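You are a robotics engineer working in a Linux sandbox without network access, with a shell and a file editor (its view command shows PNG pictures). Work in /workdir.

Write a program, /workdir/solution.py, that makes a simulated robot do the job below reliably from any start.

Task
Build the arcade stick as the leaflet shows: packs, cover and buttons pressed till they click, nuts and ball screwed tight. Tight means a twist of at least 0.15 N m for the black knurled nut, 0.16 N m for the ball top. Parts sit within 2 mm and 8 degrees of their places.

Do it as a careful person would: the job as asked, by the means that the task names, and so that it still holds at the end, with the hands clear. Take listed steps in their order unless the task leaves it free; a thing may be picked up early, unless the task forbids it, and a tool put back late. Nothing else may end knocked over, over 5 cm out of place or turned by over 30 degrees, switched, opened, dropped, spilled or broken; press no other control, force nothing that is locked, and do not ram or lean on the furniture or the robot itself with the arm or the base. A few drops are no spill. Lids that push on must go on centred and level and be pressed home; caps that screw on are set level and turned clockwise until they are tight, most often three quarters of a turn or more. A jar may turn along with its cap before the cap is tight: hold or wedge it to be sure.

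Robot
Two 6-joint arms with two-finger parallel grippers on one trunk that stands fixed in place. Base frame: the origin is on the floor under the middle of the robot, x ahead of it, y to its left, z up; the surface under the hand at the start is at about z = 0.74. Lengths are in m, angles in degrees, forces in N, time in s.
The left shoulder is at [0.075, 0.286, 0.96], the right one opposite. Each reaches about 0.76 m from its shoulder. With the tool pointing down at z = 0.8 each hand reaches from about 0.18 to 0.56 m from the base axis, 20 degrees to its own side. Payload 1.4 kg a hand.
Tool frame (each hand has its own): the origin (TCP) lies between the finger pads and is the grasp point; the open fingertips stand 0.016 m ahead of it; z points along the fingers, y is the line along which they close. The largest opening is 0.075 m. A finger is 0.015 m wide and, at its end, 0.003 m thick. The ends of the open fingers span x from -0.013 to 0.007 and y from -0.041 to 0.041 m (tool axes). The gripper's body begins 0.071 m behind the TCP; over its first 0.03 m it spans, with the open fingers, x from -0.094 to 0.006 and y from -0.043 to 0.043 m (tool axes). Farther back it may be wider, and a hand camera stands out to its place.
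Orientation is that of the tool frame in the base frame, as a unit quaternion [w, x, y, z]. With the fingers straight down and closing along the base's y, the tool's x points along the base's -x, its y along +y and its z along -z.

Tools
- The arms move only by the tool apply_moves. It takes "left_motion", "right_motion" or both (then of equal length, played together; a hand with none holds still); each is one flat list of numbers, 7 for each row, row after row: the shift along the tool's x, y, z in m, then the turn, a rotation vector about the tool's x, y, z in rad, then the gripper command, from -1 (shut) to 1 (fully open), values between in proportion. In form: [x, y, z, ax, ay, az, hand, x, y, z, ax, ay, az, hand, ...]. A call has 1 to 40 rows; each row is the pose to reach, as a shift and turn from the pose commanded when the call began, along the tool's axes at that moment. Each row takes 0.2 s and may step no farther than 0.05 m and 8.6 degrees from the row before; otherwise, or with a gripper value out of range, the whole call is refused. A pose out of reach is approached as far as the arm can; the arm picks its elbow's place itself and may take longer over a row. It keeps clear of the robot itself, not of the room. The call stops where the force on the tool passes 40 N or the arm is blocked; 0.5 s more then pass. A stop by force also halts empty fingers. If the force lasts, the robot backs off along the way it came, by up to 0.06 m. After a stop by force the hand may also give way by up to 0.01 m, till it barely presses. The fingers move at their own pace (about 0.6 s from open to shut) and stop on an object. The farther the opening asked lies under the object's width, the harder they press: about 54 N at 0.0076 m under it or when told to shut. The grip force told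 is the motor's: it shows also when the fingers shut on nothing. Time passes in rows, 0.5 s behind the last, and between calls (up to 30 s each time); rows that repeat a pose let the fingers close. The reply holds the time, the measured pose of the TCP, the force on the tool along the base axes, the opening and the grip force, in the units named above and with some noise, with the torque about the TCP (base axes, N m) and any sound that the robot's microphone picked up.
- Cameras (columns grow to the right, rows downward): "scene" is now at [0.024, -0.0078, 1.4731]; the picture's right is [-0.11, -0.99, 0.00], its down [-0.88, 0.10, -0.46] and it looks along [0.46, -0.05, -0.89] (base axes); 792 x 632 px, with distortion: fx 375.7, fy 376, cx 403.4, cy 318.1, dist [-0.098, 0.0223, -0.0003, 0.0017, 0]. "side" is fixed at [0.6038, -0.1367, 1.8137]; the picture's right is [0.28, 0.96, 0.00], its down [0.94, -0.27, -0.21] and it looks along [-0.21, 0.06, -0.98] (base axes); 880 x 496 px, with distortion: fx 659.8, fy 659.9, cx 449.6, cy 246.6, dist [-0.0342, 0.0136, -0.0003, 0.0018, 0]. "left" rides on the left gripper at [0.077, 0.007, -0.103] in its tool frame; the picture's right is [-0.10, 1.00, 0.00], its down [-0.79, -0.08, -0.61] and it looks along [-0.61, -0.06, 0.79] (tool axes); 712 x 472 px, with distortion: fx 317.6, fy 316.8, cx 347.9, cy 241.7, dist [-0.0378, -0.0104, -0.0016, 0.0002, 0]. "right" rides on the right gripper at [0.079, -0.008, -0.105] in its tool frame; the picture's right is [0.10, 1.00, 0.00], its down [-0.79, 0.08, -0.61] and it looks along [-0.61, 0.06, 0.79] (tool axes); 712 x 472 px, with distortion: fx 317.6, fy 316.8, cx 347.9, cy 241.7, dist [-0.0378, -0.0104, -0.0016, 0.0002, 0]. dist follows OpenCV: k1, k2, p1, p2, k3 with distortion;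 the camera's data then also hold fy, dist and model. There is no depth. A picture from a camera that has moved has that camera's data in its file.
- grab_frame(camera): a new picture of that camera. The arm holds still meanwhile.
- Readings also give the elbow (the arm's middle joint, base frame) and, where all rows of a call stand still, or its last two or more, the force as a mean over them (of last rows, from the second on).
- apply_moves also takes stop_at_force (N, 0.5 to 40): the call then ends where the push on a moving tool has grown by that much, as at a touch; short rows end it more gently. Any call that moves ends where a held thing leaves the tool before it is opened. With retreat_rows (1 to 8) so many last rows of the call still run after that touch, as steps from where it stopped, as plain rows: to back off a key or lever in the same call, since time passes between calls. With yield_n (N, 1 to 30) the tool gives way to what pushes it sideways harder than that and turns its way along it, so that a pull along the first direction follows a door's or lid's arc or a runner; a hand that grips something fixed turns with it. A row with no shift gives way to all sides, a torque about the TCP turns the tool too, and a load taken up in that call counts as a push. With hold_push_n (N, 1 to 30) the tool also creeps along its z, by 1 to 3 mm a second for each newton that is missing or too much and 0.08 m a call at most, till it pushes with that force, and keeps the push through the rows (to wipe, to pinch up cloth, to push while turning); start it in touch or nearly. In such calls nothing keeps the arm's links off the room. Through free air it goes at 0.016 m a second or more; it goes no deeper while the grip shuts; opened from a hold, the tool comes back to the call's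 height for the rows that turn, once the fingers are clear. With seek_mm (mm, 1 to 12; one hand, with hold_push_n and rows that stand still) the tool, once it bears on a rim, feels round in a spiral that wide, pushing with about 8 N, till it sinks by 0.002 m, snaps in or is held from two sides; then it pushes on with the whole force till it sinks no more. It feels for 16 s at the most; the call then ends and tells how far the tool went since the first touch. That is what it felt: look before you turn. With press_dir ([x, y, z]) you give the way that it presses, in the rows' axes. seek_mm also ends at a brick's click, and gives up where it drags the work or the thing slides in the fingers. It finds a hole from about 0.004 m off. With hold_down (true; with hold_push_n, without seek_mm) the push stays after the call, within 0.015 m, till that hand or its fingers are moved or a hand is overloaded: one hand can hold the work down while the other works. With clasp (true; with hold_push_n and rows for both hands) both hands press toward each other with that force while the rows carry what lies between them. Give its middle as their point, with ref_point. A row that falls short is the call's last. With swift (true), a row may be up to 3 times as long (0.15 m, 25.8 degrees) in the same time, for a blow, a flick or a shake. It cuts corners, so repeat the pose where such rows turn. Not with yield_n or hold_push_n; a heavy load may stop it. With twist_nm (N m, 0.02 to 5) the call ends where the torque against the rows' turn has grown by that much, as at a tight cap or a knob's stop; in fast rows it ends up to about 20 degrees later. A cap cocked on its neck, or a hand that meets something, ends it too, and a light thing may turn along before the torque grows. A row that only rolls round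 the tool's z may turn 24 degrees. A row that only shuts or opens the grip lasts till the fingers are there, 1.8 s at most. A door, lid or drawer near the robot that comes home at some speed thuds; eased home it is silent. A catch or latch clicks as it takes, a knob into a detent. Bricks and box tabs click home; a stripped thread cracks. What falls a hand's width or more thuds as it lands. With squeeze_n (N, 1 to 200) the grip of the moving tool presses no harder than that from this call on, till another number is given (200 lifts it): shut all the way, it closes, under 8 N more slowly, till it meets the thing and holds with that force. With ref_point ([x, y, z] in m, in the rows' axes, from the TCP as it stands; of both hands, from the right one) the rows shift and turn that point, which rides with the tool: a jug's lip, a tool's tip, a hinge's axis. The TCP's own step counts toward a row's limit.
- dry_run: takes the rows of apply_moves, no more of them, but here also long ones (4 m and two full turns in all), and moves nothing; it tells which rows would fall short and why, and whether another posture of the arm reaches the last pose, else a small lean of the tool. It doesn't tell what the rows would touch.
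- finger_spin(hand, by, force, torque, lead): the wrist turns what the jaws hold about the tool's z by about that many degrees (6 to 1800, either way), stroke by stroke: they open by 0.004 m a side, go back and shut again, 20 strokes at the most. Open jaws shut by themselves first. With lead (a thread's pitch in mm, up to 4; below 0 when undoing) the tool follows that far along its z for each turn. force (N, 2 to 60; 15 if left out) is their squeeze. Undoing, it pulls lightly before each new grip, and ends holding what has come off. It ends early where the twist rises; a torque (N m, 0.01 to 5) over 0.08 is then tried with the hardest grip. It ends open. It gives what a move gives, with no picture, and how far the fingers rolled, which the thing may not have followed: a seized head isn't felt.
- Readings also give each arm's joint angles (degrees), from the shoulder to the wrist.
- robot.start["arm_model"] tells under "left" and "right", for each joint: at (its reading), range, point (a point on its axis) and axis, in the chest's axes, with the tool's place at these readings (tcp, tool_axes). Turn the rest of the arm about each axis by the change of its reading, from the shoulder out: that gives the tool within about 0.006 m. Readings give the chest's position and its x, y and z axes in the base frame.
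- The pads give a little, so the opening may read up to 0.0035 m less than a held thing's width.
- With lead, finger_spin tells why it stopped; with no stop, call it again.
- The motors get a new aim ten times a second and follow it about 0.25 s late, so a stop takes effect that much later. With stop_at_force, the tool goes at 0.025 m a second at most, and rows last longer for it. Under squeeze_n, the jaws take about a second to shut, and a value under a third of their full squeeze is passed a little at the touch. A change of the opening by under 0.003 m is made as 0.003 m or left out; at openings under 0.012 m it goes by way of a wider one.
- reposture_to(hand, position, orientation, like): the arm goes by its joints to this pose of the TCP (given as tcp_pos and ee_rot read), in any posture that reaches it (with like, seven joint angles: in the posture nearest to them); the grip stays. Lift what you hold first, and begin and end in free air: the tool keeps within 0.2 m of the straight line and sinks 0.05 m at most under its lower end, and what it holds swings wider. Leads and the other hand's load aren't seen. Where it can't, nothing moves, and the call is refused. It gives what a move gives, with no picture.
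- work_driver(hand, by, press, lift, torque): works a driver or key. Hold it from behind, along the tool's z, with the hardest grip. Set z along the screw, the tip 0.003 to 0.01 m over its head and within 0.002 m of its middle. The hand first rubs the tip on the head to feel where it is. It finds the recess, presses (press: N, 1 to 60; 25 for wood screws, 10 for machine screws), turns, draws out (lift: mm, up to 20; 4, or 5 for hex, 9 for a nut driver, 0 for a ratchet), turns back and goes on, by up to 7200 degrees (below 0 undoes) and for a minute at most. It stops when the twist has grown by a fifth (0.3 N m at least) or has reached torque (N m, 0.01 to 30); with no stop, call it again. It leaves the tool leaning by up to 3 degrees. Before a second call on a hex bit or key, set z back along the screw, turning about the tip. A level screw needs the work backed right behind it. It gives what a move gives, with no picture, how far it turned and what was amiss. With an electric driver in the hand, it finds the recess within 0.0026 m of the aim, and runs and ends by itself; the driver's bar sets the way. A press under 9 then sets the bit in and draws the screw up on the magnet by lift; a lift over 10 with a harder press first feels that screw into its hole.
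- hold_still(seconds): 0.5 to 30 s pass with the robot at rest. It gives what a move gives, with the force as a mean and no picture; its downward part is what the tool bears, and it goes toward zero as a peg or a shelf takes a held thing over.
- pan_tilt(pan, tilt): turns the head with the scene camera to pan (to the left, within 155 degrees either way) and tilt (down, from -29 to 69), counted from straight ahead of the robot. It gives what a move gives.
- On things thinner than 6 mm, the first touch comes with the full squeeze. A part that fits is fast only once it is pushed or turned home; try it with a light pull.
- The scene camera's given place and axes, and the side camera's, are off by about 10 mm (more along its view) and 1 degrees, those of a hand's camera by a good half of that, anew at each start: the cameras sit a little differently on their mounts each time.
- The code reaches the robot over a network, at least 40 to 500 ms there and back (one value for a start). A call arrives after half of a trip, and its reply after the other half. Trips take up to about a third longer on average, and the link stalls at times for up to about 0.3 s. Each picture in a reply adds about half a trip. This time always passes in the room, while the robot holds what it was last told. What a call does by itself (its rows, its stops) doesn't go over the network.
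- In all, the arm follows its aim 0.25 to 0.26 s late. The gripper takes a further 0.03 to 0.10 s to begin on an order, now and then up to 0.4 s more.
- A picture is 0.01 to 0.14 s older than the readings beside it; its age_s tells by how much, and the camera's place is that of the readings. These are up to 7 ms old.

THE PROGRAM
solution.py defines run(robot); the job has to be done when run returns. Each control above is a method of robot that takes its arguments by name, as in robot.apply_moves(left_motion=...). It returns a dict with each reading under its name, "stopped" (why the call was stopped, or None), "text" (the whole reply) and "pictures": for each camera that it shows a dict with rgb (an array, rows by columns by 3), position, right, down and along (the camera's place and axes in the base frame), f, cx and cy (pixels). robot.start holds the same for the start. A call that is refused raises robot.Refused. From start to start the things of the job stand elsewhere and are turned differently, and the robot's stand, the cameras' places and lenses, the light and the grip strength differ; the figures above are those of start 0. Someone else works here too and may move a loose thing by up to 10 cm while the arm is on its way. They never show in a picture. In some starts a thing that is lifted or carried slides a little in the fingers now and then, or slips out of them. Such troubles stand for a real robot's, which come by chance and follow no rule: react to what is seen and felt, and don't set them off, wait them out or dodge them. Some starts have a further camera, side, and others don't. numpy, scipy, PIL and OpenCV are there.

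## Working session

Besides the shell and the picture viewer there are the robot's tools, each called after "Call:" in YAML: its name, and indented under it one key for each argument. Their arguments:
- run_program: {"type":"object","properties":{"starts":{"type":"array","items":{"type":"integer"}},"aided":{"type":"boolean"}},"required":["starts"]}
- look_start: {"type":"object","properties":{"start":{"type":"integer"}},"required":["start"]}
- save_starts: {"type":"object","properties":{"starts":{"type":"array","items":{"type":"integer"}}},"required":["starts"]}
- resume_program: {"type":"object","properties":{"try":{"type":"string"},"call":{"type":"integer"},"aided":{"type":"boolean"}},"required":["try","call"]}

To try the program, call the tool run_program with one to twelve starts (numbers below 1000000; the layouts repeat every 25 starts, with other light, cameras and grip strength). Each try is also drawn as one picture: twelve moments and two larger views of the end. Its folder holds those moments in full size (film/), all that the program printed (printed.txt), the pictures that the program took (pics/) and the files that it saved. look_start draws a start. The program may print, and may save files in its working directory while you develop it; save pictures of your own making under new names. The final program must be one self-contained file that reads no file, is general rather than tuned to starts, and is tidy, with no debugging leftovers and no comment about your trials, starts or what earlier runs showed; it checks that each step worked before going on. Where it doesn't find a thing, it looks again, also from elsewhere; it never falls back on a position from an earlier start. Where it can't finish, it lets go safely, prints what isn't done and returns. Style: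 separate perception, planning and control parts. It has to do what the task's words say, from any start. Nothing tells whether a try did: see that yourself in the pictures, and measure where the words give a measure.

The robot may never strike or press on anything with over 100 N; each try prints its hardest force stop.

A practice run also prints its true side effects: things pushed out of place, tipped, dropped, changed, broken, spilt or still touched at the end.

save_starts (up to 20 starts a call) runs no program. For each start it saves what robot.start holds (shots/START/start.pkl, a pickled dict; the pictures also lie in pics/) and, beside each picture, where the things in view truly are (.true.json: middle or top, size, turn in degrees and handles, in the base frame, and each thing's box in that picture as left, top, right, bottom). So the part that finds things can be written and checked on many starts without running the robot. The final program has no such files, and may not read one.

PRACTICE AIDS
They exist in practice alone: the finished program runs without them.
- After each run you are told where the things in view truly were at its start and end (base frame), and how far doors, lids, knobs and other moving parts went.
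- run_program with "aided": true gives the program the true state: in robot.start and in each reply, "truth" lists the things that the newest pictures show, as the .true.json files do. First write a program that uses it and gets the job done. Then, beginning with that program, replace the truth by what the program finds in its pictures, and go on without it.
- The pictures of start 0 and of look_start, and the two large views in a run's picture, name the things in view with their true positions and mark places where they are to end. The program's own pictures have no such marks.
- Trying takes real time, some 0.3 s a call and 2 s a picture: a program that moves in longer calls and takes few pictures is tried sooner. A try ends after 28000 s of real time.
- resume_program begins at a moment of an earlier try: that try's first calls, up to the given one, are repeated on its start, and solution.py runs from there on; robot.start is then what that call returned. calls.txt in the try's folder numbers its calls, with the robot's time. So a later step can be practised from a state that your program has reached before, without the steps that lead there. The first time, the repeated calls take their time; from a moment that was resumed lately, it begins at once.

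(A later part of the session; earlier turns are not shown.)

```bash
cd /workdir && cat src/g_world.py src/c_shapes.py; cat /tmp/a7.py; cat dev/state.py
```

```text
# ======================================================================================================================
# What is known of the bench
# ======================================================================================================================

@dataclass(eq=False)
class Part:
    """A part is loose, held or mounted. `views` are the close views of it where it lies, and `rivals` other poses that
    they allow; `unseen` are the directions in which a ball's bore may yet be; `turned` is how far it has been screwed."""
    kind: Kind
    frame: np.ndarray
    state: str = "loose"
    views: list = field(default_factory=list)
    rivals: list = field(default_factory=list)
    support: float = 0.0
    setbacks: int = 0
    turned: float = 0.0
    is_fast: bool = False
    unseen: np.ndarray = field(default_factory=lambda: spread_directions(500))


@dataclass
class Obstacle:
    """Surfaces are exactly known and may be approached closely; all else is better given room."""
    shape: Shape
    frame: np.ndarray
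    margin: float = 1.5 * MM
    is_surface: bool = False

    def __post_init__(self):
        corners = carry(self.frame, self.shape.corners)
        self.low, self.high, self.inward = corners.min(0), corners.max(0), inverse(self.frame)


def inside_by(area, points):
    """How far points lie inside a rectangle; below zero outside it."""
    return np.minimum(points[..., :2] - area[0], area[1] - points[..., :2]).min(-1)


class World:
    """The bench is placed by where the case is first found. The case itself may get pushed about on it."""

    def __init__(self):
        self.bench, self.case, self.leaflet, self.washer_place = None, None, None, None
        self.grounds, self.props, self.parts, self.blanks, self.missed_places, self.failed_grasps = [], [], [], [], [], []
        self.last_places, self.raised_hands = {}, {}

    def set_bench(self, case):
        self.bench, self.case, self.leaflet, stand = case, case, case @ LEAFLET_POSE, case @ STAND_POSE
        self.washer_place = place_of(stand) * [1, 1, 0] + WASHER_STAND_TOP * Z
        self.grounds = [Obstacle(MAT, case, 1 * MM, True), Obstacle(TABLE, case, 1 * MM, True), Obstacle(STAND_FOOT, stand)]
        self.props = [Obstacle(PEGS, case), Obstacle(CARD, case, 2 * MM), Obstacle(STAND_PIN, stand)]

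    def move_case(self, case):
        say("CASE MOVED", offset_of(case, self.case) / PU, offset_of(case, self.bench) / PU)  # dev
        for part in self.parts:
            if part.state == "mounted":
                part.frame = case @ inverse(self.case) @ part.frame
        self.case = case

    def uprights(self):
        """What stands up from the bench, the case first."""
        if self.case is None:
            return []
        return [Obstacle(CASE_BODY, self.case, 1 * MM, True), Obstacle(CASE_STUDS, self.case),
                Obstacle(LEAFLET, self.leaflet, 5 * MM), *self.props]

    def on_bench(self, points):
        return carry(inverse(self.bench), points)

    def inside_case(self, points):
        return inside_by(CASE_AREA, carry(inverse(self.case), points))

    def is_on_plate(self, point):
        """Whether a point lies over the plate of the mounted lever unit."""
        return (any(part.kind is LEVER and part.state == "mounted" for part in self.parts)
                and inside_by(PLATE_AREA, carry(inverse(self.case), point)) > 0)

    def dark_marks(self):
        """The outlines of what shows dark on the case."""
        outlines = [carry(self.case, level(outline, 0)) for outline in CASE_HOLES + CASE_RAILS + [CASE_STRIPE]]
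        return [outline for outline in outlines if not self.is_on_plate(outline.mean(0))]

    def obstacles(self, hand=None, but=None):
        found = [Obstacle(part.kind.shape, part.frame) for part in self.parts if part is not but and part.state != "held"]
        for other in SIDES:
            if hand not in (None, other):
                found.append(Obstacle(PARKED_ARM, pose(place=shoulder_of(other)), 20 * MM))
                if other in self.raised_hands:
                    found.append(Obstacle(WHOLE_HAND, self.raised_hands[other], 12 * MM))
        return self.grounds + self.uprights() + found

    def floor(self, point):
        """The height of what lies under a point."""
        if self.inside_case(point) > 0:
            return PLATE_TOP if self.is_on_plate(point) else CASE_TOP
        if norm((point - self.washer_place)[:2]) < 6 * MM:
            return WASHER_STAND_TOP
        return MAT_TOP if inside_by(MAT_AREA, self.on_bench(point)) > 0 else TABLE_TOP

    def resting(self, kind, attitude, point):
        """The pose of a part that is turned so and rests on what lies under the point."""
        return pose(attitude[:3, :3], np.r_[point[:2], self.floor(point) + kind.shape.depth(attitude)])

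    def at_mat_edge(self, kind, point):
        return abs(inside_by(MAT_AREA, self.on_bench(point))) < kind.shape.radius + 8 * MM

    def views_needed(self, part):
        """One close view will do for a part that stands on a level place; one on its side is seen from all round."""
        if part.kind is not BALL and part.frame[2, 2] < 0.35:
            return 3
        return 2 if part.kind is BALL or part.frame[2, 2] < 0.998 or self.at_mat_edge(part.kind, place_of(part.frame)) else 1

    def stretches(self):
        """Places whose surroundings together cover the table, the far ones first."""
        places = grid((0.19, 0.03, -0.13), np.linspace(0.4, -0.46, 6), [0.0]).reshape(3, 6, 3)
        places[1] = places[1, ::-1]
        return carry(self.bench, places.reshape(-1, 3))

    def loose_parts(self):
        return [part for part in self.parts if part.state == "loose"]

    def lose(self, part):
        self.parts = [other for other in self.parts if other is not part]
        self.last_places[part.kind] = place_of(part.frame)

    def forget_loose_parts(self):
        self.parts, self.blanks = [part for part in self.parts if part.state != "loose"], []

    def parts_at(self, point):
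        return [part for part in self.parts
                if part.state != "held" and part.kind.shape.distance(carry(inverse(part.frame), point)) < 2 * MM]

    def is_blank(self, kind, point):
        """Whether a close look has shown that no such part is there, or it is the bright plate that passes for one."""
        return (any(other is kind and norm(place - point) < 0.015 for other, place in self.blanks)
                or kind.colour == "white" and self.is_on_plate(point))

    def lacking(self, parts):
        """The kinds that the leaflet calls for beyond the given parts."""
        return list((Counter(step.kind for step in LEAFLET_STEPS) - Counter(part.kind for part in parts)).elements())

    def lookalikes(self, kind):
        unmounted = self.lacking(part for part in self.parts if part.state == "mounted")
        return [kind] + [other for group in LOOKALIKES if kind in group for other in group
                         if other is not kind and other in unmounted]

    def hulls(self, but=None, unchecked=True, sunken=False):
        """The corners of each convex piece of the parts. Sunken pieces are those that a loose part may lie on."""
        return [hull for part in self.parts if part is not but and (unchecked or part.views or part.state != "loose")
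                for hull in (carry(part.frame, piece.corners) for piece in part.kind.shape.pieces)
                if sunken or part.state != "mounted" or hull[:, 2].max() > PLATE_TOP + 0.5 * MM]


# ======================================================================================================================
# Shapes
# ======================================================================================================================

BRIGHT = np.ones(3) / 3
SMOOTH, CREASE, MARK = range(3)
EDGE = np.dtype([("point", float, 3), ("tangent", float, 3), ("outward", float, 3), ("faces", float, (2, 3)),
                 ("tint", float, 3), ("sort", int), ("piece", int)])


def edge_samples(starts, ends, spacing, **fields):
    """Points along straight edges, each with the fields of its edge."""
    starts, ends = np.reshape(starts, (-1, 3)), np.reshape(ends, (-1, 3))
    counts = np.maximum(1, np.round(norm(ends - starts) / spacing)).astype(int)
    edges = np.zeros(len(starts), EDGE)
    edges["point"], edges["tangent"], edges["piece"] = starts, ends - starts, -1
    for name, value in fields.items():
        edges[name] = value
    edges = np.repeat(edges, counts)
    edges["point"] += edges["tangent"] * np.concatenate([(np.arange(n) + 0.5) / n for n in counts])[:, None]
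    edges["tangent"] = unit(edges["tangent"])
    return edges


def rectangle(half_x, half_y):
    return np.array([[1, 1], [-1, 1], [-1, -1], [1, -1]]) * [half_x, half_y]


def level(outline, z):
    return np.c_[outline, np.full(len(outline), z)] * MM


def mark(outline, z, tint, facing=1, spacing=3):
    """The border of a hole or label (mm) on a level face. `tint` weighs the colours that are stronger inside it."""
    starts = level(outline, z)
    ends = np.roll(starts, -1, 0)
    return edge_samples(starts, ends, spacing * MM, outward=unit(np.cross(ends - starts, Z)), faces=facing * Z,
                        tint=tint, sort=MARK)


class Piece:
    """A convex solid, given as level outlines from the bottom up."""

    def __init__(self, rings, is_round):
        self.rings, self.is_round = np.array(rings), is_round
        self.corners = self.rings.reshape(-1, 3)
        self.following = np.roll(self.rings, -1, 1)
        self.walls = unit(np.cross((self.following - self.rings)[:-1], np.diff(self.rings, axis=0)))
        self.normals = np.vstack([self.walls.reshape(-1, 3), Z, -Z])
        self.offsets = (self.corners @ self.normals.T).max(0)
        self.middle = (self.corners.max(0) + self.corners.min(0)) / 2
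        self.half = np.ptp(self.corners, axis=0) / 2

    def edges(self, spacing):
        cap = np.broadcast_to(Z, self.walls[:1].shape)
        tiers = np.concatenate([-cap, self.walls, cap])
        starts = np.concatenate([self.rings, self.rings[:-1]])
        ends = np.concatenate([self.following, self.rings[1:]])
        faces = np.concatenate([np.stack([tiers[:-1], tiers[1:]], -2),
                                np.stack([np.roll(self.walls, 1, 1), self.walls], -2)]).reshape(-1, 2, 3)
        sort = np.where(angle_between(faces[:, 0], faces[:, 1]) > 50, CREASE, SMOOTH)
        return edge_samples(starts, ends, spacing, faces=faces, outward=unit(faces.sum(1)), sort=sort)

    def crossing(self, eyes, points):
        """Whether each line of sight meets the solid, and at what share of the way to its point."""
        rate = (points - eyes) @ self.normals.T
        share = (self.offsets - 0.1 * MM - eyes @ self.normals.T) / np.where(abs(rate) < 1e-9, 1e-9, rate)
        enters, leaves = np.where(rate < 0, share, -np.inf).max(-1), np.where(rate > 0, share, np.inf).min(-1)
        return enters < leaves, enters

    def distance(self, points):
        """From the box or cylinder round the solid; below zero inside it."""
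        points = abs(points - self.middle)
        if self.is_round:
            beyond = np.stack([np.hypot(points[..., 0], points[..., 1]), points[..., 2]], -1) - self.half[1:]
        else:
            beyond = points - self.half
        return norm(np.maximum(beyond, 0)) + np.minimum(beyond.max(-1), 0)


class Globe(Piece):
    def distance(self, points):
        return norm(points) - norm(self.corners).max()


def lathe(*profile, sort=Piece):
    """A turned piece, from pairs of radius and height in mm."""
    return sort([level(circle(32) * radius, z) for radius, z in profile], True)


def ball(radius, foot):
    angles = np.linspace(np.arccos(-foot / radius), 174 * DEG, 14)
    return lathe(*zip(radius * np.sin(angles), -radius * np.cos(angles)), sort=Globe)


def rod(radius, bottom, top):
    return lathe((radius, bottom), (radius, top))


def block(length, width, bottom, top, at=(0, 0)):
    return Piece([level(rectangle(length / 2, width / 2) + at, z) for z in (bottom, top)], False)


class Shape:
    """Convex pieces and marks, with the edges that a camera can see of them."""

    def __init__(self, pieces, marks=(), tint=(0, 0, 0), spacing=3):
        self.pieces, self.tint = list(pieces), np.array(tint, float)
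        edges = [piece.edges(spacing * MM) for piece in self.pieces]
        for index, own in enumerate(edges):
            own["piece"] = index
        self.edges = np.concatenate(edges + list(marks))
        self.corners = np.vstack([piece.corners for piece in self.pieces] or [self.edges["point"]])
        self.radius = norm(self.corners).max()

    def untinted(self):
        shape = copy.copy(self)
        shape.tint = np.zeros(3)
        return shape

    def seen_from(self, eye):
        """The edges in view. Those of the outline take the shape's tint."""
        facing = dot(self.edges["faces"], (eye - self.edges["point"])[:, None]) > 0
        facing |= ~self.edges["faces"].any(-1)
        outline = facing[:, 0] != facing[:, 1]
        chosen = outline | (facing[:, 0] & (self.edges["sort"] != SMOOTH))
        edges, outline = self.edges[chosen], outline[chosen]
        hidden = np.zeros(len(edges), bool)
        for index, piece in enumerate(self.pieces if len(self.pieces) > 1 else ()):
            meets, share = piece.crossing(eye, edges["point"])
            meets &= edges["piece"] != index
            hidden |= meets & (share < 0.999)
            outline &= ~meets
        edges["tint"][outline] = self.tint
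        edges["sort"][outline] = MARK
        return edges[~hidden]

    def distance(self, points):
        return np.min([piece.distance(points) for piece in self.pieces], 0)

    def depth(self, frame):
        """How far the shape reaches below its origin when it is turned like `frame`."""
        return -(frame[..., 2, :3] @ self.corners.T).min(-1)


exec(open('dev/state.py').read())
k=int(sys.argv[1]); name,call,steps=(('023_start398',205,5),('021_start385',140,4))[k]
r,W,PL=state(name,call,steps)
nut=[p for p in W.loose_parts() if p.kind is NUT and p.frame[2,2]<.9][0]
pts=np.vstack([np.c_[circle(48)*rad,np.full(48,z)] for rad,z in [(10.2,-3),(10.2,7)]+[(10.9,z) for z in (-2,0,2,4,6)]])*MM
P=carry(nut.frame,pts); out=[]
for h in SIDES:
    pl=PL[h]
    yaw,pitch,roll=grid(np.r_[np.arange(-75,76,5),np.arange(110,251,5)],np.arange(-35,36,2.5),np.arange(-20,21,4)).T
    A=tool_pose(np.zeros(3),yaw,pitch)@turn(X,roll); keep=axis_of(A)[:,0]<-.05; A,yaw,pitch,roll=A[keep],yaw[keep],pitch[keep],roll[keep]
    along,dep=axis_of(A,1)@P.T,axis_of(A)@P.T
    cs=[]
    for s in (1,-1):
        t=s*along>(s*along).max(1,keepdims=True)-.3*MM; cs.append(P[np.where(t,dep,np.inf).argmin(1)])
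    mid=(cs[0]+cs[1])/2; ahead=abs(dot(cs[0]-cs[1],axis_of(A)))/2; skew=angle_between(cs[0]-cs[1],axis_of(A,1)); side=abs(dot(cs[0]-cs[1],axis_of(A,0)))/2
    off=np.degrees(np.arcsin(abs(axis_of(A,1)@axis_of(nut.frame))))
    for bite in (-1,0,1,2,3):
      for sx in (-2,1,4):
        T=moved(A,mid)@shift(sx*MM,0,ahead+bite*MM-FINGERTIP)
        J=pl.calibration.joints(T,exact=False); ok=np.flatnonzero(np.isfinite(strain(J)))
        tr=pl.trunk_room(J[ok])+.015; ok,tr=ok[tr>0],tr[tr>0]
        rm=room_for(moved(T[ok],1*MM*Z),hand_spheres(.028),W.obstacles(h,nut))[0]
        for i,t,m in zip(ok,tr,rm):
            if m>-.003: out.append((h=='left',yaw[i],pitch[i],roll[i],bite,sx,t/MM,m/MM,off[i],skew[i],side[i]/MM))
out=np.array(out); print(name,len(out))
for slack in (0,):
  for margin in (15,12,9,6):
    for b in (-1,0,1,2,3):
        m=(out[:,6]>margin)&(out[:,4]==b)&(out[:,7]>slack)
        if m.any(): print('margin',margin,'bite',b,m.sum(),out[m][(out[m][:,8]).argmin()].round(0))
exec(open('dev/lib.py').read()); exec(open('src/i_planning.py').read())
def state(name,call,steps):
    """World (truth of the run's first pictures, improved by fits) and planners at a call of a run."""
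    r=Run(name); W=World(); W.set_bench([l for l in r.L if l['tag']=='case'][0]['case']); M=to_mine(r); PL={}
    for h in SIDES:
        l=[l for l in r.looks if l['hand']==h][0]; c=Calibration(h,inverse(chain(h,l['joints'])[0])@l['told'])
        for l in r.looks:
            if l['call']<=call and l['hand']==h and l['seen']: c.add_camera(l['joints'],l['travel'],*l['seen'][:2])
        PL[h]=Planner(W,c)
    seen={}
    for c,T in r.truths.items():
        if c<=call:
            for t in T:
                try: k=kind_of(t['name'])
                except IndexError: continue
                p=carry(M,np.array(t['centre']))
                if W.inside_case(p)<0 and p[2]<.79: seen[k.name,tuple((p[:2]/.02).round())]=(k,p,t,c)
    for st in LEAFLET_STEPS[:steps]: W.parts.append(Part(st.kind,W.case@st.seat,'mounted'))
    for k,p,t,c in sorted(seen.values(),key=lambda v:-v[3]):
        if k in W.lacking(W.parts) and not W.parts_at(p):
            fr=pose(turn(Z,t['yaw']+{BATTERY:180,ENCODER:180,LEVER:90}.get(k,0))[:3,:3],p)
            for f in r.L:
                if f['tag']=='fit' and f['call']<=call and f['kind']==k.name and norm(place_of(f['frame'])-p)<.012: fr=f['frame']
            W.parts.append(Part(k,fr))
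    return r,W,PL
```

```bash
cd /workdir && cat src/e_pictures.py; cat dev/devhead.py dev/logonly.py dev/build.py; cat dev/lib.py
```

```text
# ======================================================================================================================
# Perception: pictures and edge fitting
# ======================================================================================================================

LINEAR_LIGHT = ((np.arange(256) / 255.0) ** 2.2).astype(np.float32)
DARK_NOISE = 0.004
CLEAR_EDGE = 0.035


def sample(image, pixels, mode=cv2.INTER_LINEAR, border=cv2.BORDER_REPLICATE):
    pixels = np.asarray(pixels, np.float32)
    flat = pixels.reshape(-1, pixels.shape[-2], 2) if pixels.ndim > 2 else pixels[None]
    if not flat.size:
        return np.zeros(pixels.shape[:-1] + image.shape[2:], image.dtype)
    return cv2.remap(image, flat, None, mode, borderMode=border).reshape(pixels.shape[:-1] + image.shape[2:])


class Picture:
    """One picture, the pose of its camera, and which of its pixels show the scene unhindered."""

    def __init__(self, data):
        self.rgb = np.ascontiguousarray(data["rgb"], np.uint8)
        axes = np.array([data["right"], data["down"], data["along"]]).T
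        self.told = pose(Rotation.from_matrix(axes).as_matrix(), data["position"])
        self.camera = self.told
        self.focal = np.array([data["f"], data.get("fy", data["f"])])
        self.centre = np.array([data["cx"], data["cy"]])
        self.lens = np.array(data.get("dist", np.zeros(5)), float)
        self.light = cv2.GaussianBlur(LINEAR_LIGHT[self.rgb], (0, 0), 0.7)
        self.free = np.zeros(self.rgb.shape[:2], np.uint8)
        self.free[4:-4, 4:-4] = 1

    @property
    def eye(self):
        return place_of(self.camera)

    def project(self, points):
        local = (points - self.eye) @ self.camera[:3, :3]
        flat = np.clip(local[..., :2] / np.maximum(local[..., 2:], 1e-3), -20, 20)
        x, y = np.clip(flat[..., 0], -1.6, 1.6), np.clip(flat[..., 1], -1.6, 1.6)
        square = np.minimum(x * x + y * y, 2.6)
        k1, k2, p1, p2 = self.lens[:4]
        skew = np.stack([2 * p1 * x * y + p2 * (square + 2 * x * x), p1 * (square + 2 * y * y) + 2 * p2 * x * y], -1)
        return (flat * (1 + k1 * square + k2 * square ** 2)[..., None] + skew) * self.focal + self.centre

    def rays(self, pixels):
        matrix = np.array([[self.focal[0], 0, self.centre[0]], [0, self.focal[1], self.centre[1]], [0, 0, 1]])
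        flat = cv2.undistortPointsIter(np.array(pixels, float).reshape(-1, 1, 2), matrix, self.lens, None, None,
                                       (cv2.TERM_CRITERIA_COUNT, 20, 0))[:, 0]
        return unit(swing(self.camera, np.c_[flat, np.ones(len(flat))]))

    def on_level(self, pixels, z):
        rays = self.rays(pixels)
        return self.eye + rays * ((z - self.eye[2]) / np.minimum(rays[:, 2], -0.02))[:, None]

    def pixel_size(self, point):
        return norm(point - self.eye) / self.focal[0]

    def is_free(self, pixels, free=None):
        return sample(self.free if free is None else free, pixels, cv2.INTER_NEAREST, cv2.BORDER_CONSTANT) > 0

    def without(self, hulls, margin=2):
        """The free pixels, less those that the given convex pieces cover."""
        free = self.free.copy()
        for hull in hulls:
            hull = hull[(hull - self.eye) @ axis_of(self.camera) > 0.005]
            if len(hull) > 2:
                outline = cv2.convexHull(np.round(self.project(hull)).astype(np.int32))
                cv2.fillConvexPoly(free, outline, 0)
                cv2.polylines(free, [outline], True, 0, 2 * margin)
        return free

    def edge_lines(self, shape, frame):
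        """The shape's edges in view, their points, their pixels and the outward direction across each."""
        edges = shape.seen_from(carry(inverse(frame), self.eye))
        local = edges["point"] + 0.1 * MM * np.stack([0 * edges["point"], edges["tangent"], edges["outward"]])
        points = carry(frame, local)
        pixels, along, outward = self.project(points)
        across = unit(along - pixels)[:, ::-1] * [1, -1]
        across *= np.where(dot(outward - pixels, across) < 0, -1, 1)[:, None]
        return edges, points[0], pixels, across

    def edge_strength(self, edges, pixels, across, steps):
        """The change of colour at each half-pixel step across each edge, and its contrast of the expected sort."""
        steps = np.r_[steps[0] - [1, 0.5], steps, steps[-1] + [0.5, 1]]
        line, along = pixels[:, None] + steps[:, None] * across[:, None], across[:, None, ::-1] * [1, -1]
        profile = (sample(self.light, line - along) + sample(self.light, line) + sample(self.light, line + along)) / 3
        inside, outside = profile[:, :-4], profile[:, 4:]
        return norm(inside - outside), contrast_of(inside, outside, edges["tint"][:, None])

    def find_edges(self, edges, pixels, across, reach):
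        """How far from each predicted pixel the edge lies, and how clear it is, from 0 to 1."""
        steps = np.arange(-reach - 0.5, reach + 0.51, 0.5)
        strength, contrast = self.edge_strength(edges, pixels, across, steps)
        before, middle, after = strength[:, :-2], strength[:, 1:-1], strength[:, 2:]
        contrast = np.where((middle >= before) & (middle > after), np.maximum(contrast[:, 1:-1], 0), 0)
        best = (np.sqrt(contrast) * np.exp(-(steps[1:-1] / reach) ** 2)).argmax(1)
        rows = np.arange(len(best))
        before, middle, after, contrast = (values[rows, best] for values in (before, middle, after, contrast))
        offsets = steps[best + 1] + np.clip(0.25 * (before - after) / np.minimum(before - 2 * middle + after, -1e-9), -0.5, 0.5)
        return offsets, clearness(contrast)


def contrast_of(inside, outside, tints):
    """The contrast in the sense of each tint; without a tint, in either sense of brightness."""
    fall = np.log((inside + DARK_NOISE) / (outside + DARK_NOISE))
    return np.where(tints.any(-1), dot(fall, tints), abs(fall.mean(-1)))


def clearness(contrast):
    contrast = np.maximum(contrast - CLEAR_EDGE, 0)
    return contrast / (contrast + 2 * CLEAR_EDGE)


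@dataclass
class Fit:
    frame: np.ndarray
    information: np.ndarray
    support: float
    count: int
    evidence: float = 0.0


def offset_of(frame, reference):
    """The shift and the turn, both in the outer axes, that take `reference` to `frame`."""
    return np.concatenate([place_of(frame) - place_of(reference), untwist(frame @ inverse(reference))[..., 3:]], -1)


def nudged(frame, step):
    return pose(rotation_of(step[3:]) @ frame[:3, :3], place_of(frame) + step[:3])


def belief(shifts, turns, axes=np.eye(4)):
    """An information matrix from spreads in mm and degrees along the axes of a frame."""
    spreads = np.r_[np.broadcast_to(shifts, 3) * MM, np.broadcast_to(turns, 3) * DEG]
    both = np.kron(np.eye(2), axes[:3, :3])
    return both @ np.diag(spreads ** -2.0) @ both.T


def fit_pose(shape, views, frame, prior, expected=None, reaches=(5, 3, 2, 2)):
    """Pulls a shape onto the edges in `views`, pairs of a picture and its free pixels, against a prior."""
    expected = frame if expected is None else expected
    for reach in reaches:
        slopes, misses, clears, outer = [], [], [], []
        for picture, free in views:
            edges, points, pixels, across = picture.edge_lines(shape, frame)
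            shown = picture.is_free(pixels, free)
            if shown.sum() < 4:
                continue
            edges, points, pixels, across = edges[shown], points[shown], pixels[shown], across[shown]
            offsets, clear = picture.find_edges(edges, pixels, across, reach)
            slope = dot(picture.project(points + 1e-5 * np.eye(3)[:, None]) - pixels, across).T / 1e-5
            slopes.append(np.c_[slope, np.cross(points - place_of(frame), slope)])
            misses.append(offsets)
            clears.append(clear)
            outer.append((edges["sort"] == MARK) & ((edges["piece"] >= 0) | (not shape.pieces)))
        if not slopes:
            return Fit(frame, np.zeros((6, 6)), 0.0, 0)
        slopes, misses, clears, outer = map(np.concatenate, (slopes, misses, clears, outer))
        worth = np.where(outer, 1, 0.6)
        step, strayed = np.zeros(6), offset_of(frame, expected)
        for tolerance in (reach, reach / 2, reach / 4, reach / 4):
            trust = worth * clears / (1 + ((misses - slopes @ step) / tolerance) ** 2) ** 2 / max(1.0, reach / 3) ** 2
            information = slopes.T @ (slopes * trust[:, None])
            step = np.linalg.solve(information + prior, slopes.T @ (trust * misses) - prior @ strayed)
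        frame = nudged(frame, step)
    agreement = clears * np.exp(-0.5 * ((misses - slopes @ step) / 0.7) ** 2)
    evidence = 0.4 + (agreement - np.where(outer, 0.4, 0.2)).sum() / (outer.sum() + 5)
    return Fit(frame, information, worth @ agreement / worth.sum(), len(misses), evidence)


def scrutiny(shape, picture, free, frame):
    """Evidence that is strict enough to rank rival poses: an edge must run the right way, and none counts twice."""
    edges, _, pixels, across = picture.edge_lines(shape, frame)
    outer = (edges["sort"] == MARK) & (edges["piece"] >= 0)
    counted = picture.is_free(pixels, free) & (outer | (norm(pixels[:, None] - pixels[outer]) > 2.8).all(1))
    offsets, clear = picture.find_edges(edges, pixels, across, 2)
    found = pixels + offsets[:, None] * across
    square, askew = (contrast_of(sample(picture.light, found - way), sample(picture.light, found + way), edges["tint"]) ** 2
                     for way in (across, across[:, ::-1] * [1, -1]))
    agreement = clear * np.exp(-0.5 * (offsets / 0.7) ** 2) * (square / (square + askew + 1e-9)) ** 3
    shown = outer[counted].sum()
    return min(0.4, 0.5 * shown / outer.sum()) + (agreement - np.where(outer, 0.4, 0.2))[counted].sum() / (shown + 5)


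def best_shift(shape, picture, free, frame, reach, stride=2.0):
    """Slides the shape's edges over the picture; gives the best score and the pose that goes with it."""
    edges, _, pixels, across = picture.edge_lines(shape, frame)
    every = max(1, len(edges) // 70)
    edges, pixels, across = edges[::every], pixels[::every], across[::every]
    steps = np.arange(-(reach // stride), reach // stride + 1) * stride
    shifts = grid(steps, steps)
    places = pixels + shifts[:, None]
    spread = max(1.0, 0.7 * stride) * across
    inside, outside = sample(picture.light, places - spread), sample(picture.light, places + spread)
    contrast = contrast_of(inside, outside, edges["tint"]) * np.where(edges["tint"].any(1), 1, 0.5)
    shown = picture.is_free(places, free)
    scores = (np.clip(contrast, -0.1, 0.6) * shown).sum(1) / np.maximum(shown.sum(1), 0.5 * len(edges) + 1)
    best = scores.argmax()
    return scores[best], slid(picture, frame, shifts[best])


def slid(picture, frame, pixels):
    """The pose swung round the camera so that it shows that many pixels farther on."""
    origin = picture.project(place_of(frame))
    old, new = picture.rays([origin, origin + pixels])
    return moved(frame, (new - old) * norm(place_of(frame) - picture.eye))


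import os,pickle,time,re,traceback,sys
np.set_printoptions(precision=2,suppress=True,linewidth=190)
NOW=[0]; LOG=[]; NCALL=[0]; TRUTH=[None]
def note(tag,**kw):
    if 'picture' in kw:
        p=kw.pop('picture'); kw.update(camera=p.camera,told=p.told,tool=getattr(p,'tool',None)); p.number=NCALL[0]
    LOG.append(dict(tag=tag,call=NCALL[0],cpu=time.process_time(),**kw))
    if tag=='say': 
        with open('say.txt','a') as f: f.write('%d %.0fs %s\n'%(NCALL[0],NOW[0],kw['text']))
def say(*a): note('say',text=' '.join(str(x) for x in a))
def dump(): pickle.dump(LOG,open('log.pkl','wb'))
CAP=1e9
class Capped(BaseException): pass
class Counted:
    def __init__(s,r): s.r=r; s.start=r.start; s.Refused=r.Refused
    def __getattr__(s,n):
        def f(**kw):
            if NOW[0]>CAP: raise Capped()
            NCALL[0]+=1; r=getattr(s.r,n)(**kw); NOW[0]=r.get('t',NOW[0])
            if 'truth' in r and n=='grab_frame': LOG.append(dict(tag='truth',call=NCALL[0],truth=r['truth'])); TRUTH[0]=r['truth']
            extra=[l for l in r.get('text','').split('\n') if not re.match(r'(t:|stops so far|left_|right_|chest|head |(left|right) joints allow)',l)]
            if n!='grab_frame' and (extra or r.get('stopped')): say('   >>',n,r.get('stopped'),' | '.join(e for e in extra if not r.get('stopped') or r['stopped'] not in e)[:400])
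            return r
        return f
PU=np.array([MM]*3+[DEG]*3)
START=int(re.search(r'start(\d+)',os.getcwd()).group(1)) if 'start' in os.getcwd() else 0
NAMES={'lever':LEVER,'sleeve':SLEEVE,'washer':WASHER,'battery':BATTERY,'encoder':ENCODER,'cover':COVER,'nut':NUT,'ball':BALL,**{c+' button':k for c,k in BUTTONS.items()}}
def kind_of(n): return ([k for s,k in NAMES.items() if s in n]+[None])[0]
def tell(part):
    if TRUTH[0]: say('  truth',[(t['centre'],t['yaw'],t['tilt']) for t in TRUTH[0] if kind_of(t['name']) is part.kind and norm(np.array(t['centre'])-place_of(part.frame))<.04])
def watch(hand,part):
    if TRUTH[0] and part.turned>1700: hand.robot.grab_frame(camera=hand.name); NOPIC.append(NCALL[0]); note('extra'); tell(part)
NOPIC=[]
_carry=Builder.carry_out
def carry_out(s,step):
    say('=====',LEAFLET_STEPS.index(step),step.kind.name,'cpu %.0f'%time.process_time()); dump(); _carry(s,step); say('  done',step.kind.name,'fast',s.mounted[step].is_fast)
Builder.carry_out=carry_out
_persist=Builder.persist
def persist(s,action,*a):
    try: ok=_persist(s,action,*a)
    except Exception: traceback.print_exc(); say('CRASH',traceback.format_exc()); s.crew.recover(); ok=False
    if not ok: say('GAVE UP',action.__name__)
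    return ok or bool(a)
Builder.persist=persist
def main(robot): Builder(robot).build()
def run(robot):
    robot=Counted(robot)
    try: main(robot)
    except Capped: say('CAPPED'); print('capped')
    except Exception: traceback.print_exc(); say('CRASH',traceback.format_exc())
    say('END cpu %.0f'%time.process_time()); dump()
_seated=Builder.is_seated
def is_seated(s,part,*a):
    ok=_seated(s,part,*a); say('SEATED' if ok else 'NOT SEATED',part.kind.name); tell(part); return ok
Builder.is_seated=is_seated
ATTEMPTS=5
CAP=2400
import glob,sys
# usage: build.py [final | extra files...]
src=''.join(open(f).read() for f in sorted(glob.glob('/workdir/src/[a-z]_*.py')))
if sys.argv[1:]==['final']:
    src=''.join(l for l in src.splitlines(True) if not l.rstrip().endswith('# dev'))
else:
    src+='\n'+open('/workdir/dev/devhead.py').read()+''.join('\n'+open(f).read() for f in sys.argv[1:])
open('/workdir/solution.py','w').write(src.rstrip()+'\n'); compile(src,'solution.py','exec'); print(len(src.splitlines()),'lines')
import glob,pickle,time,sys,json
for f in sorted(glob.glob('/workdir/src/[a-h]_*.py')): exec(compile(open(f).read(),f,'exec'))
NOTES=[]
def note(tag,**kw): NOTES.append(dict(tag=tag,**kw))
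PU=np.array([MM]*3+[DEG]*3); LOUD=[0]
def say(*a):
    if LOUD[0]: print(*a)
np.set_printoptions(precision=2,suppress=True,linewidth=190)
def quaternion_pose(place,w): return pose(Rotation.from_quat(np.roll(w,-1)).as_matrix(),place)
def overlay(pic,items,centre=None,half=60,sc=4,free=None):
    c=pic.project(place_of(items[0][1]) if centre is None else centre); x0,y0=np.round(c).astype(int)-half
    im=(255*(pic.rgb/255.)**.7).astype(np.uint8)
    if free is not None: im=np.where(free[...,None]>0,im,im//2+np.uint8([0,0,60]))
    im=cv2.warpAffine(im[...,::-1].copy(),np.array([[sc,0,-x0*sc],[0,sc,-y0*sc]],float),(int(2*half*sc),)*2,flags=cv2.INTER_CUBIC)
    for sh,fr in items:
        e,_,px,ac=pic.edge_lines(sh,fr)
        for u,k in zip(px,e['sort']): cv2.circle(im,tuple(np.round((u-[x0,y0])*sc).astype(int).tolist()),1,(255,0,255) if k==MARK else (255,255,0),-1)
    return im
def montage(ims,cols,out='v/a.png',labels=None):
    h=max(i.shape[0] for i in ims); w=max(i.shape[1] for i in ims); M=np.zeros(((len(ims)+cols-1)//cols*h,cols*w,3),np.uint8)
    for k,im in enumerate(ims):
        if labels: im=cv2.putText(im.copy(),str(labels[k]),(3,14),0,0.45,(0,255,255),1)
        M[k//cols*h:k//cols*h+im.shape[0],k%cols*w:k%cols*w+im.shape[1]]=im
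    cv2.imwrite(out,M)
class Run:
    def __init__(s,d):
        s.d=d if '/' in d else glob.glob('/workdir/runs/'+d+'*')[0]; s.L=pickle.load(open(s.d+'/log.pkl','rb'))
        s.files=sorted((f for f in glob.glob(s.d+'/pics/*.png') if not f.split('/')[-1].startswith('000')),key=lambda f:int(f.split('/')[-1].split('_')[0]))
        s.looks=[l for l in s.L if l['tag'] in('look','extra')]; s.truths={l['call']:l['truth'] for l in s.L if l['tag']=='truth'}; hf=[f for f in s.files if 'scene' not in f and 'side' not in f]
        for l,f in zip(s.looks,hf): l['file']=f
        s.looks=[l for l in s.looks if l['tag']=='look']; s.by={l['call']:l for l in s.looks}; s.scenes=[f for f in s.files if 'scene' in f]
    def raw(s,f):
        j=json.load(open(f[:-4]+'.json')); j['rgb']=cv2.imread(f)[...,::-1]; return Picture(j)
    def pic(s,call):
        l=s.by[min(s.by,key=lambda c:abs(c-call))]; p=s.raw(l['file']); p.camera=l['camera']; p.tool=l['tool']; p.call=p.number=l['call']; p.hand=l['hand']
        p.free=p.without([carry(p.tool,x) for x in hand_hulls(l['opening'])],3); return p
    def fit(s,call): return [l for l in s.L if l['tag']=='fit' and l['call']==call][-1]
KINDS={k.name:k for k in (BATTERY,ENCODER,COVER,LEVER,NUT,SLEEVE,WASHER,BALL,*BUTTONS.values())}
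TR=pickle.load(open('/workdir/dev/truth.pkl','rb'))
NAMES={'lever':LEVER,'sleeve':SLEEVE,'washer':WASHER,'battery':BATTERY,'encoder':ENCODER,'cover':COVER,'nut':NUT,'ball':BALL,**{c+' button':k for c,k in BUTTONS.items()}}
def kind_of(n): return [k for s,k in NAMES.items() if s in n][0]
DATA=sorted(glob.glob('/workdir/runs/01[124]_start*'))
def dataset(d):
    r=Run(d); r.s=int(d.split('start')[-1])%25; r.W=W=World(); C=[l for l in r.L if l["tag"]=="case"][0]["case"]; W.set_bench(C); T=TR[r.s]
    w=[t for t in T if 'washer' in t['name']][0]['centre']; M=W.case@inverse(shift(w[0]+.066,w[1]-.255,CASE_TOP))
    r.truth=[(kind_of(t['name']),carry(M,np.array(t['centre'])),t) for t in T]
    r.scene=p=r.raw(r.scenes[0]); g=search_case(p,p.free,W.case,.04,[0]); f=fit_pose(CASE_FACE,[(p,p.free)],g,belief(15,1),reaches=(3,2,2)); p.camera=W.case@inverse(f.frame)@p.camera; r.leaflet=find_leaflet(p,C); W.leaflet=r.leaflet
    return r
def to_mine(r):
    W=[l for l in r.L if l['tag']=='case'][0]['case']; s=int(r.d.split('start')[-1])%25; w=[t for t in TR[s] if 'washer' in t['name']][0]['centre']
    return W@inverse(shift(w[0]+.066,w[1]-.255,CASE_TOP))
MOVED={'350':283,'354':594,'355':214,'356':163}
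```

```bash
cd /workdir && for d in runs/02[0-3]_start* runs/01[89]_start*; do grep -A6 "rough True" $d/say.txt 2>/dev/null | grep -E "rough True|gripped|MISHAP|>>" | sed "s|^|$(basename $d) |" | cut -c1-170; done | head -70; cat src/a_geometry.py | sed -n 1,141p | grep -n "def \|^[A-Z_, ]* = \|import"
```

```text
020_start373 11 428s take knurled nut left cost 7.1 lean 13 width 0.022301584482758464 rough True
020_start373 16 439s gripped 0.0087 52.2 0.022174344140452724
021_start374 214 443s take knurled nut left cost 1.8 lean 8 width 0.016092069524270114 rough True
021_start374 219 457s gripped 0.0134 59.0 0.01406257350355089
021_start385 137 269s take knurled nut left cost 6.5 lean 13 width 0.022728110896548907 rough True
021_start385 142 282s    >> apply_moves stopped in row 1 (left hand): the force on the tool passed its limit at 40 N (the readings are from after the stop); the commanded
021_start385 142 282s gripped 0.0 41.7 0.02275842999556142
021_start385 143 284s MISHAP the fingers missed the knurled nut 
021_start385 155 312s take knurled nut right cost 3.2 lean 15 width 0.022752528256908655 rough True
021_start385 164 334s MISHAP something is in the way of the right hand 
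021_start385 179 369s take knurled nut left cost 4.2 lean 25 width 0.022826961440782945 rough True
021_start385 184 385s gripped 0.0 38.2 0.022837887912771943
021_start385 185 387s MISHAP the fingers missed the knurled nut 
021_start385 193 401s take knurled nut left cost 8.8 lean 15 width 0.021824565732561113 rough True
021_start385 196 408s MISHAP no hand can take the knurled nut 
021_start385 291 639s take knurled nut left cost 4.5 lean 15 width 0.021847105314824644 rough True
021_start385 294 646s take knurled nut left cost 7.6 lean 20 width 0.021783093325426328 rough True
021_start385 297 653s take knurled nut left cost 6.9 lean 15 width 0.021738563132067512 rough True
021_start385 300 661s MISHAP no hand can take the knurled nut 
021_start385 310 686s take knurled nut left cost 4.3 lean 15 width 0.02176051677985319 rough True
021_start385 311 691s    >> apply_moves None left hand out of reach, approached as far as the arm can: row 8 (row 8: the arm would meet the robot's body; short by 0.004 m
021_start385 311 691s MISHAP the left arm was stopped: out of reach 
021_start385 328 734s take knurled nut left cost 4.8 lean 15 width 0.02181339998110962 rough True
021_start385 333 747s gripped 0.0207 53.7 0.021759082800095225
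022_start386 342 728s take ball top left cost 2.1 lean 34 width 0.034937151411450915 rough True
022_start386 349 745s gripped 0.0334 13.1 0.034937151411450915
023_start398 202 440s take knurled nut left cost 7.4 lean 20 width 0.022346295875577626 rough True
023_start398 207 457s    >> apply_moves stopped in row 1 (left hand): the held thing left the tool; the commanded pose is now the measured one 
023_start398 207 457s gripped 0.0129 0.2 0.022346295875577626
023_start398 208 458s    >> apply_moves None heard: thud, thud
023_start398 208 458s MISHAP the knurled nut has left the fingers 
023_start399 199 416s take knurled nut left cost 0.1 lean 5 width 0.014153546415564544 rough True
023_start399 204 430s gripped 0.0137 17.0 0.014153546415564544
023_start408 572 1116s take dust washer right cost 7.7 lean 35 width 0.03799190778559414 rough True
023_start408 576 1126s MISHAP something is in the way of the right hand 
023_start408 583 1141s take dust washer left cost 8.8 lean 50 width 0.037873801182228495 rough True
023_start408 587 1150s MISHAP something is in the way of the left hand 
023_start408 595 1170s take dust washer left cost 9.5 lean 30 width 0.03786455489931562 rough True
023_start408 605 1190s gripped 0.0 44.1 0.03786455489931562
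023_start408 606 1192s MISHAP the fingers missed the dust washer 
6:import copy
7:import itertools
8:from collections import Counter
9:from contextlib import suppress
10:from dataclasses import dataclass, field, replace
12:import cv2
13:import numpy as np
14:from scipy.optimize import linear_sum_assignment
15:from scipy.spatial.transform import Rotation
23:MM = 1e-3
24:DEG = np.pi / 180
25:X, Y, Z = np.eye(3)
28:def norm(v):
32:def unit(v):
37:def dot(a, b):
41:def angle_between(a, b):
45:def pose(rotation=np.eye(3), place=(0, 0, 0)):
52:def shift(x=0.0, y=0.0, z=0.0):
56:def rotation_of(vector):
61:def turn(axis, degrees):
65:def twist(step):
71:def untwist(frame):
76:def place_of(frame):
80:def axis_of(frame, index=2):
84:def inverse(frame):
89:def swing(frame, vectors):
93:def carry(frame, points):
97:def moved(frame, offset):
101:def about(point, rotation):
105:def swing_onto(start, end):
112:def between(first, second, shares):
117:def gap(first, second):
123:def grid(*ranges):
127:def products(first, second):
131:def circle(count):
136:def spread_directions(count):
```

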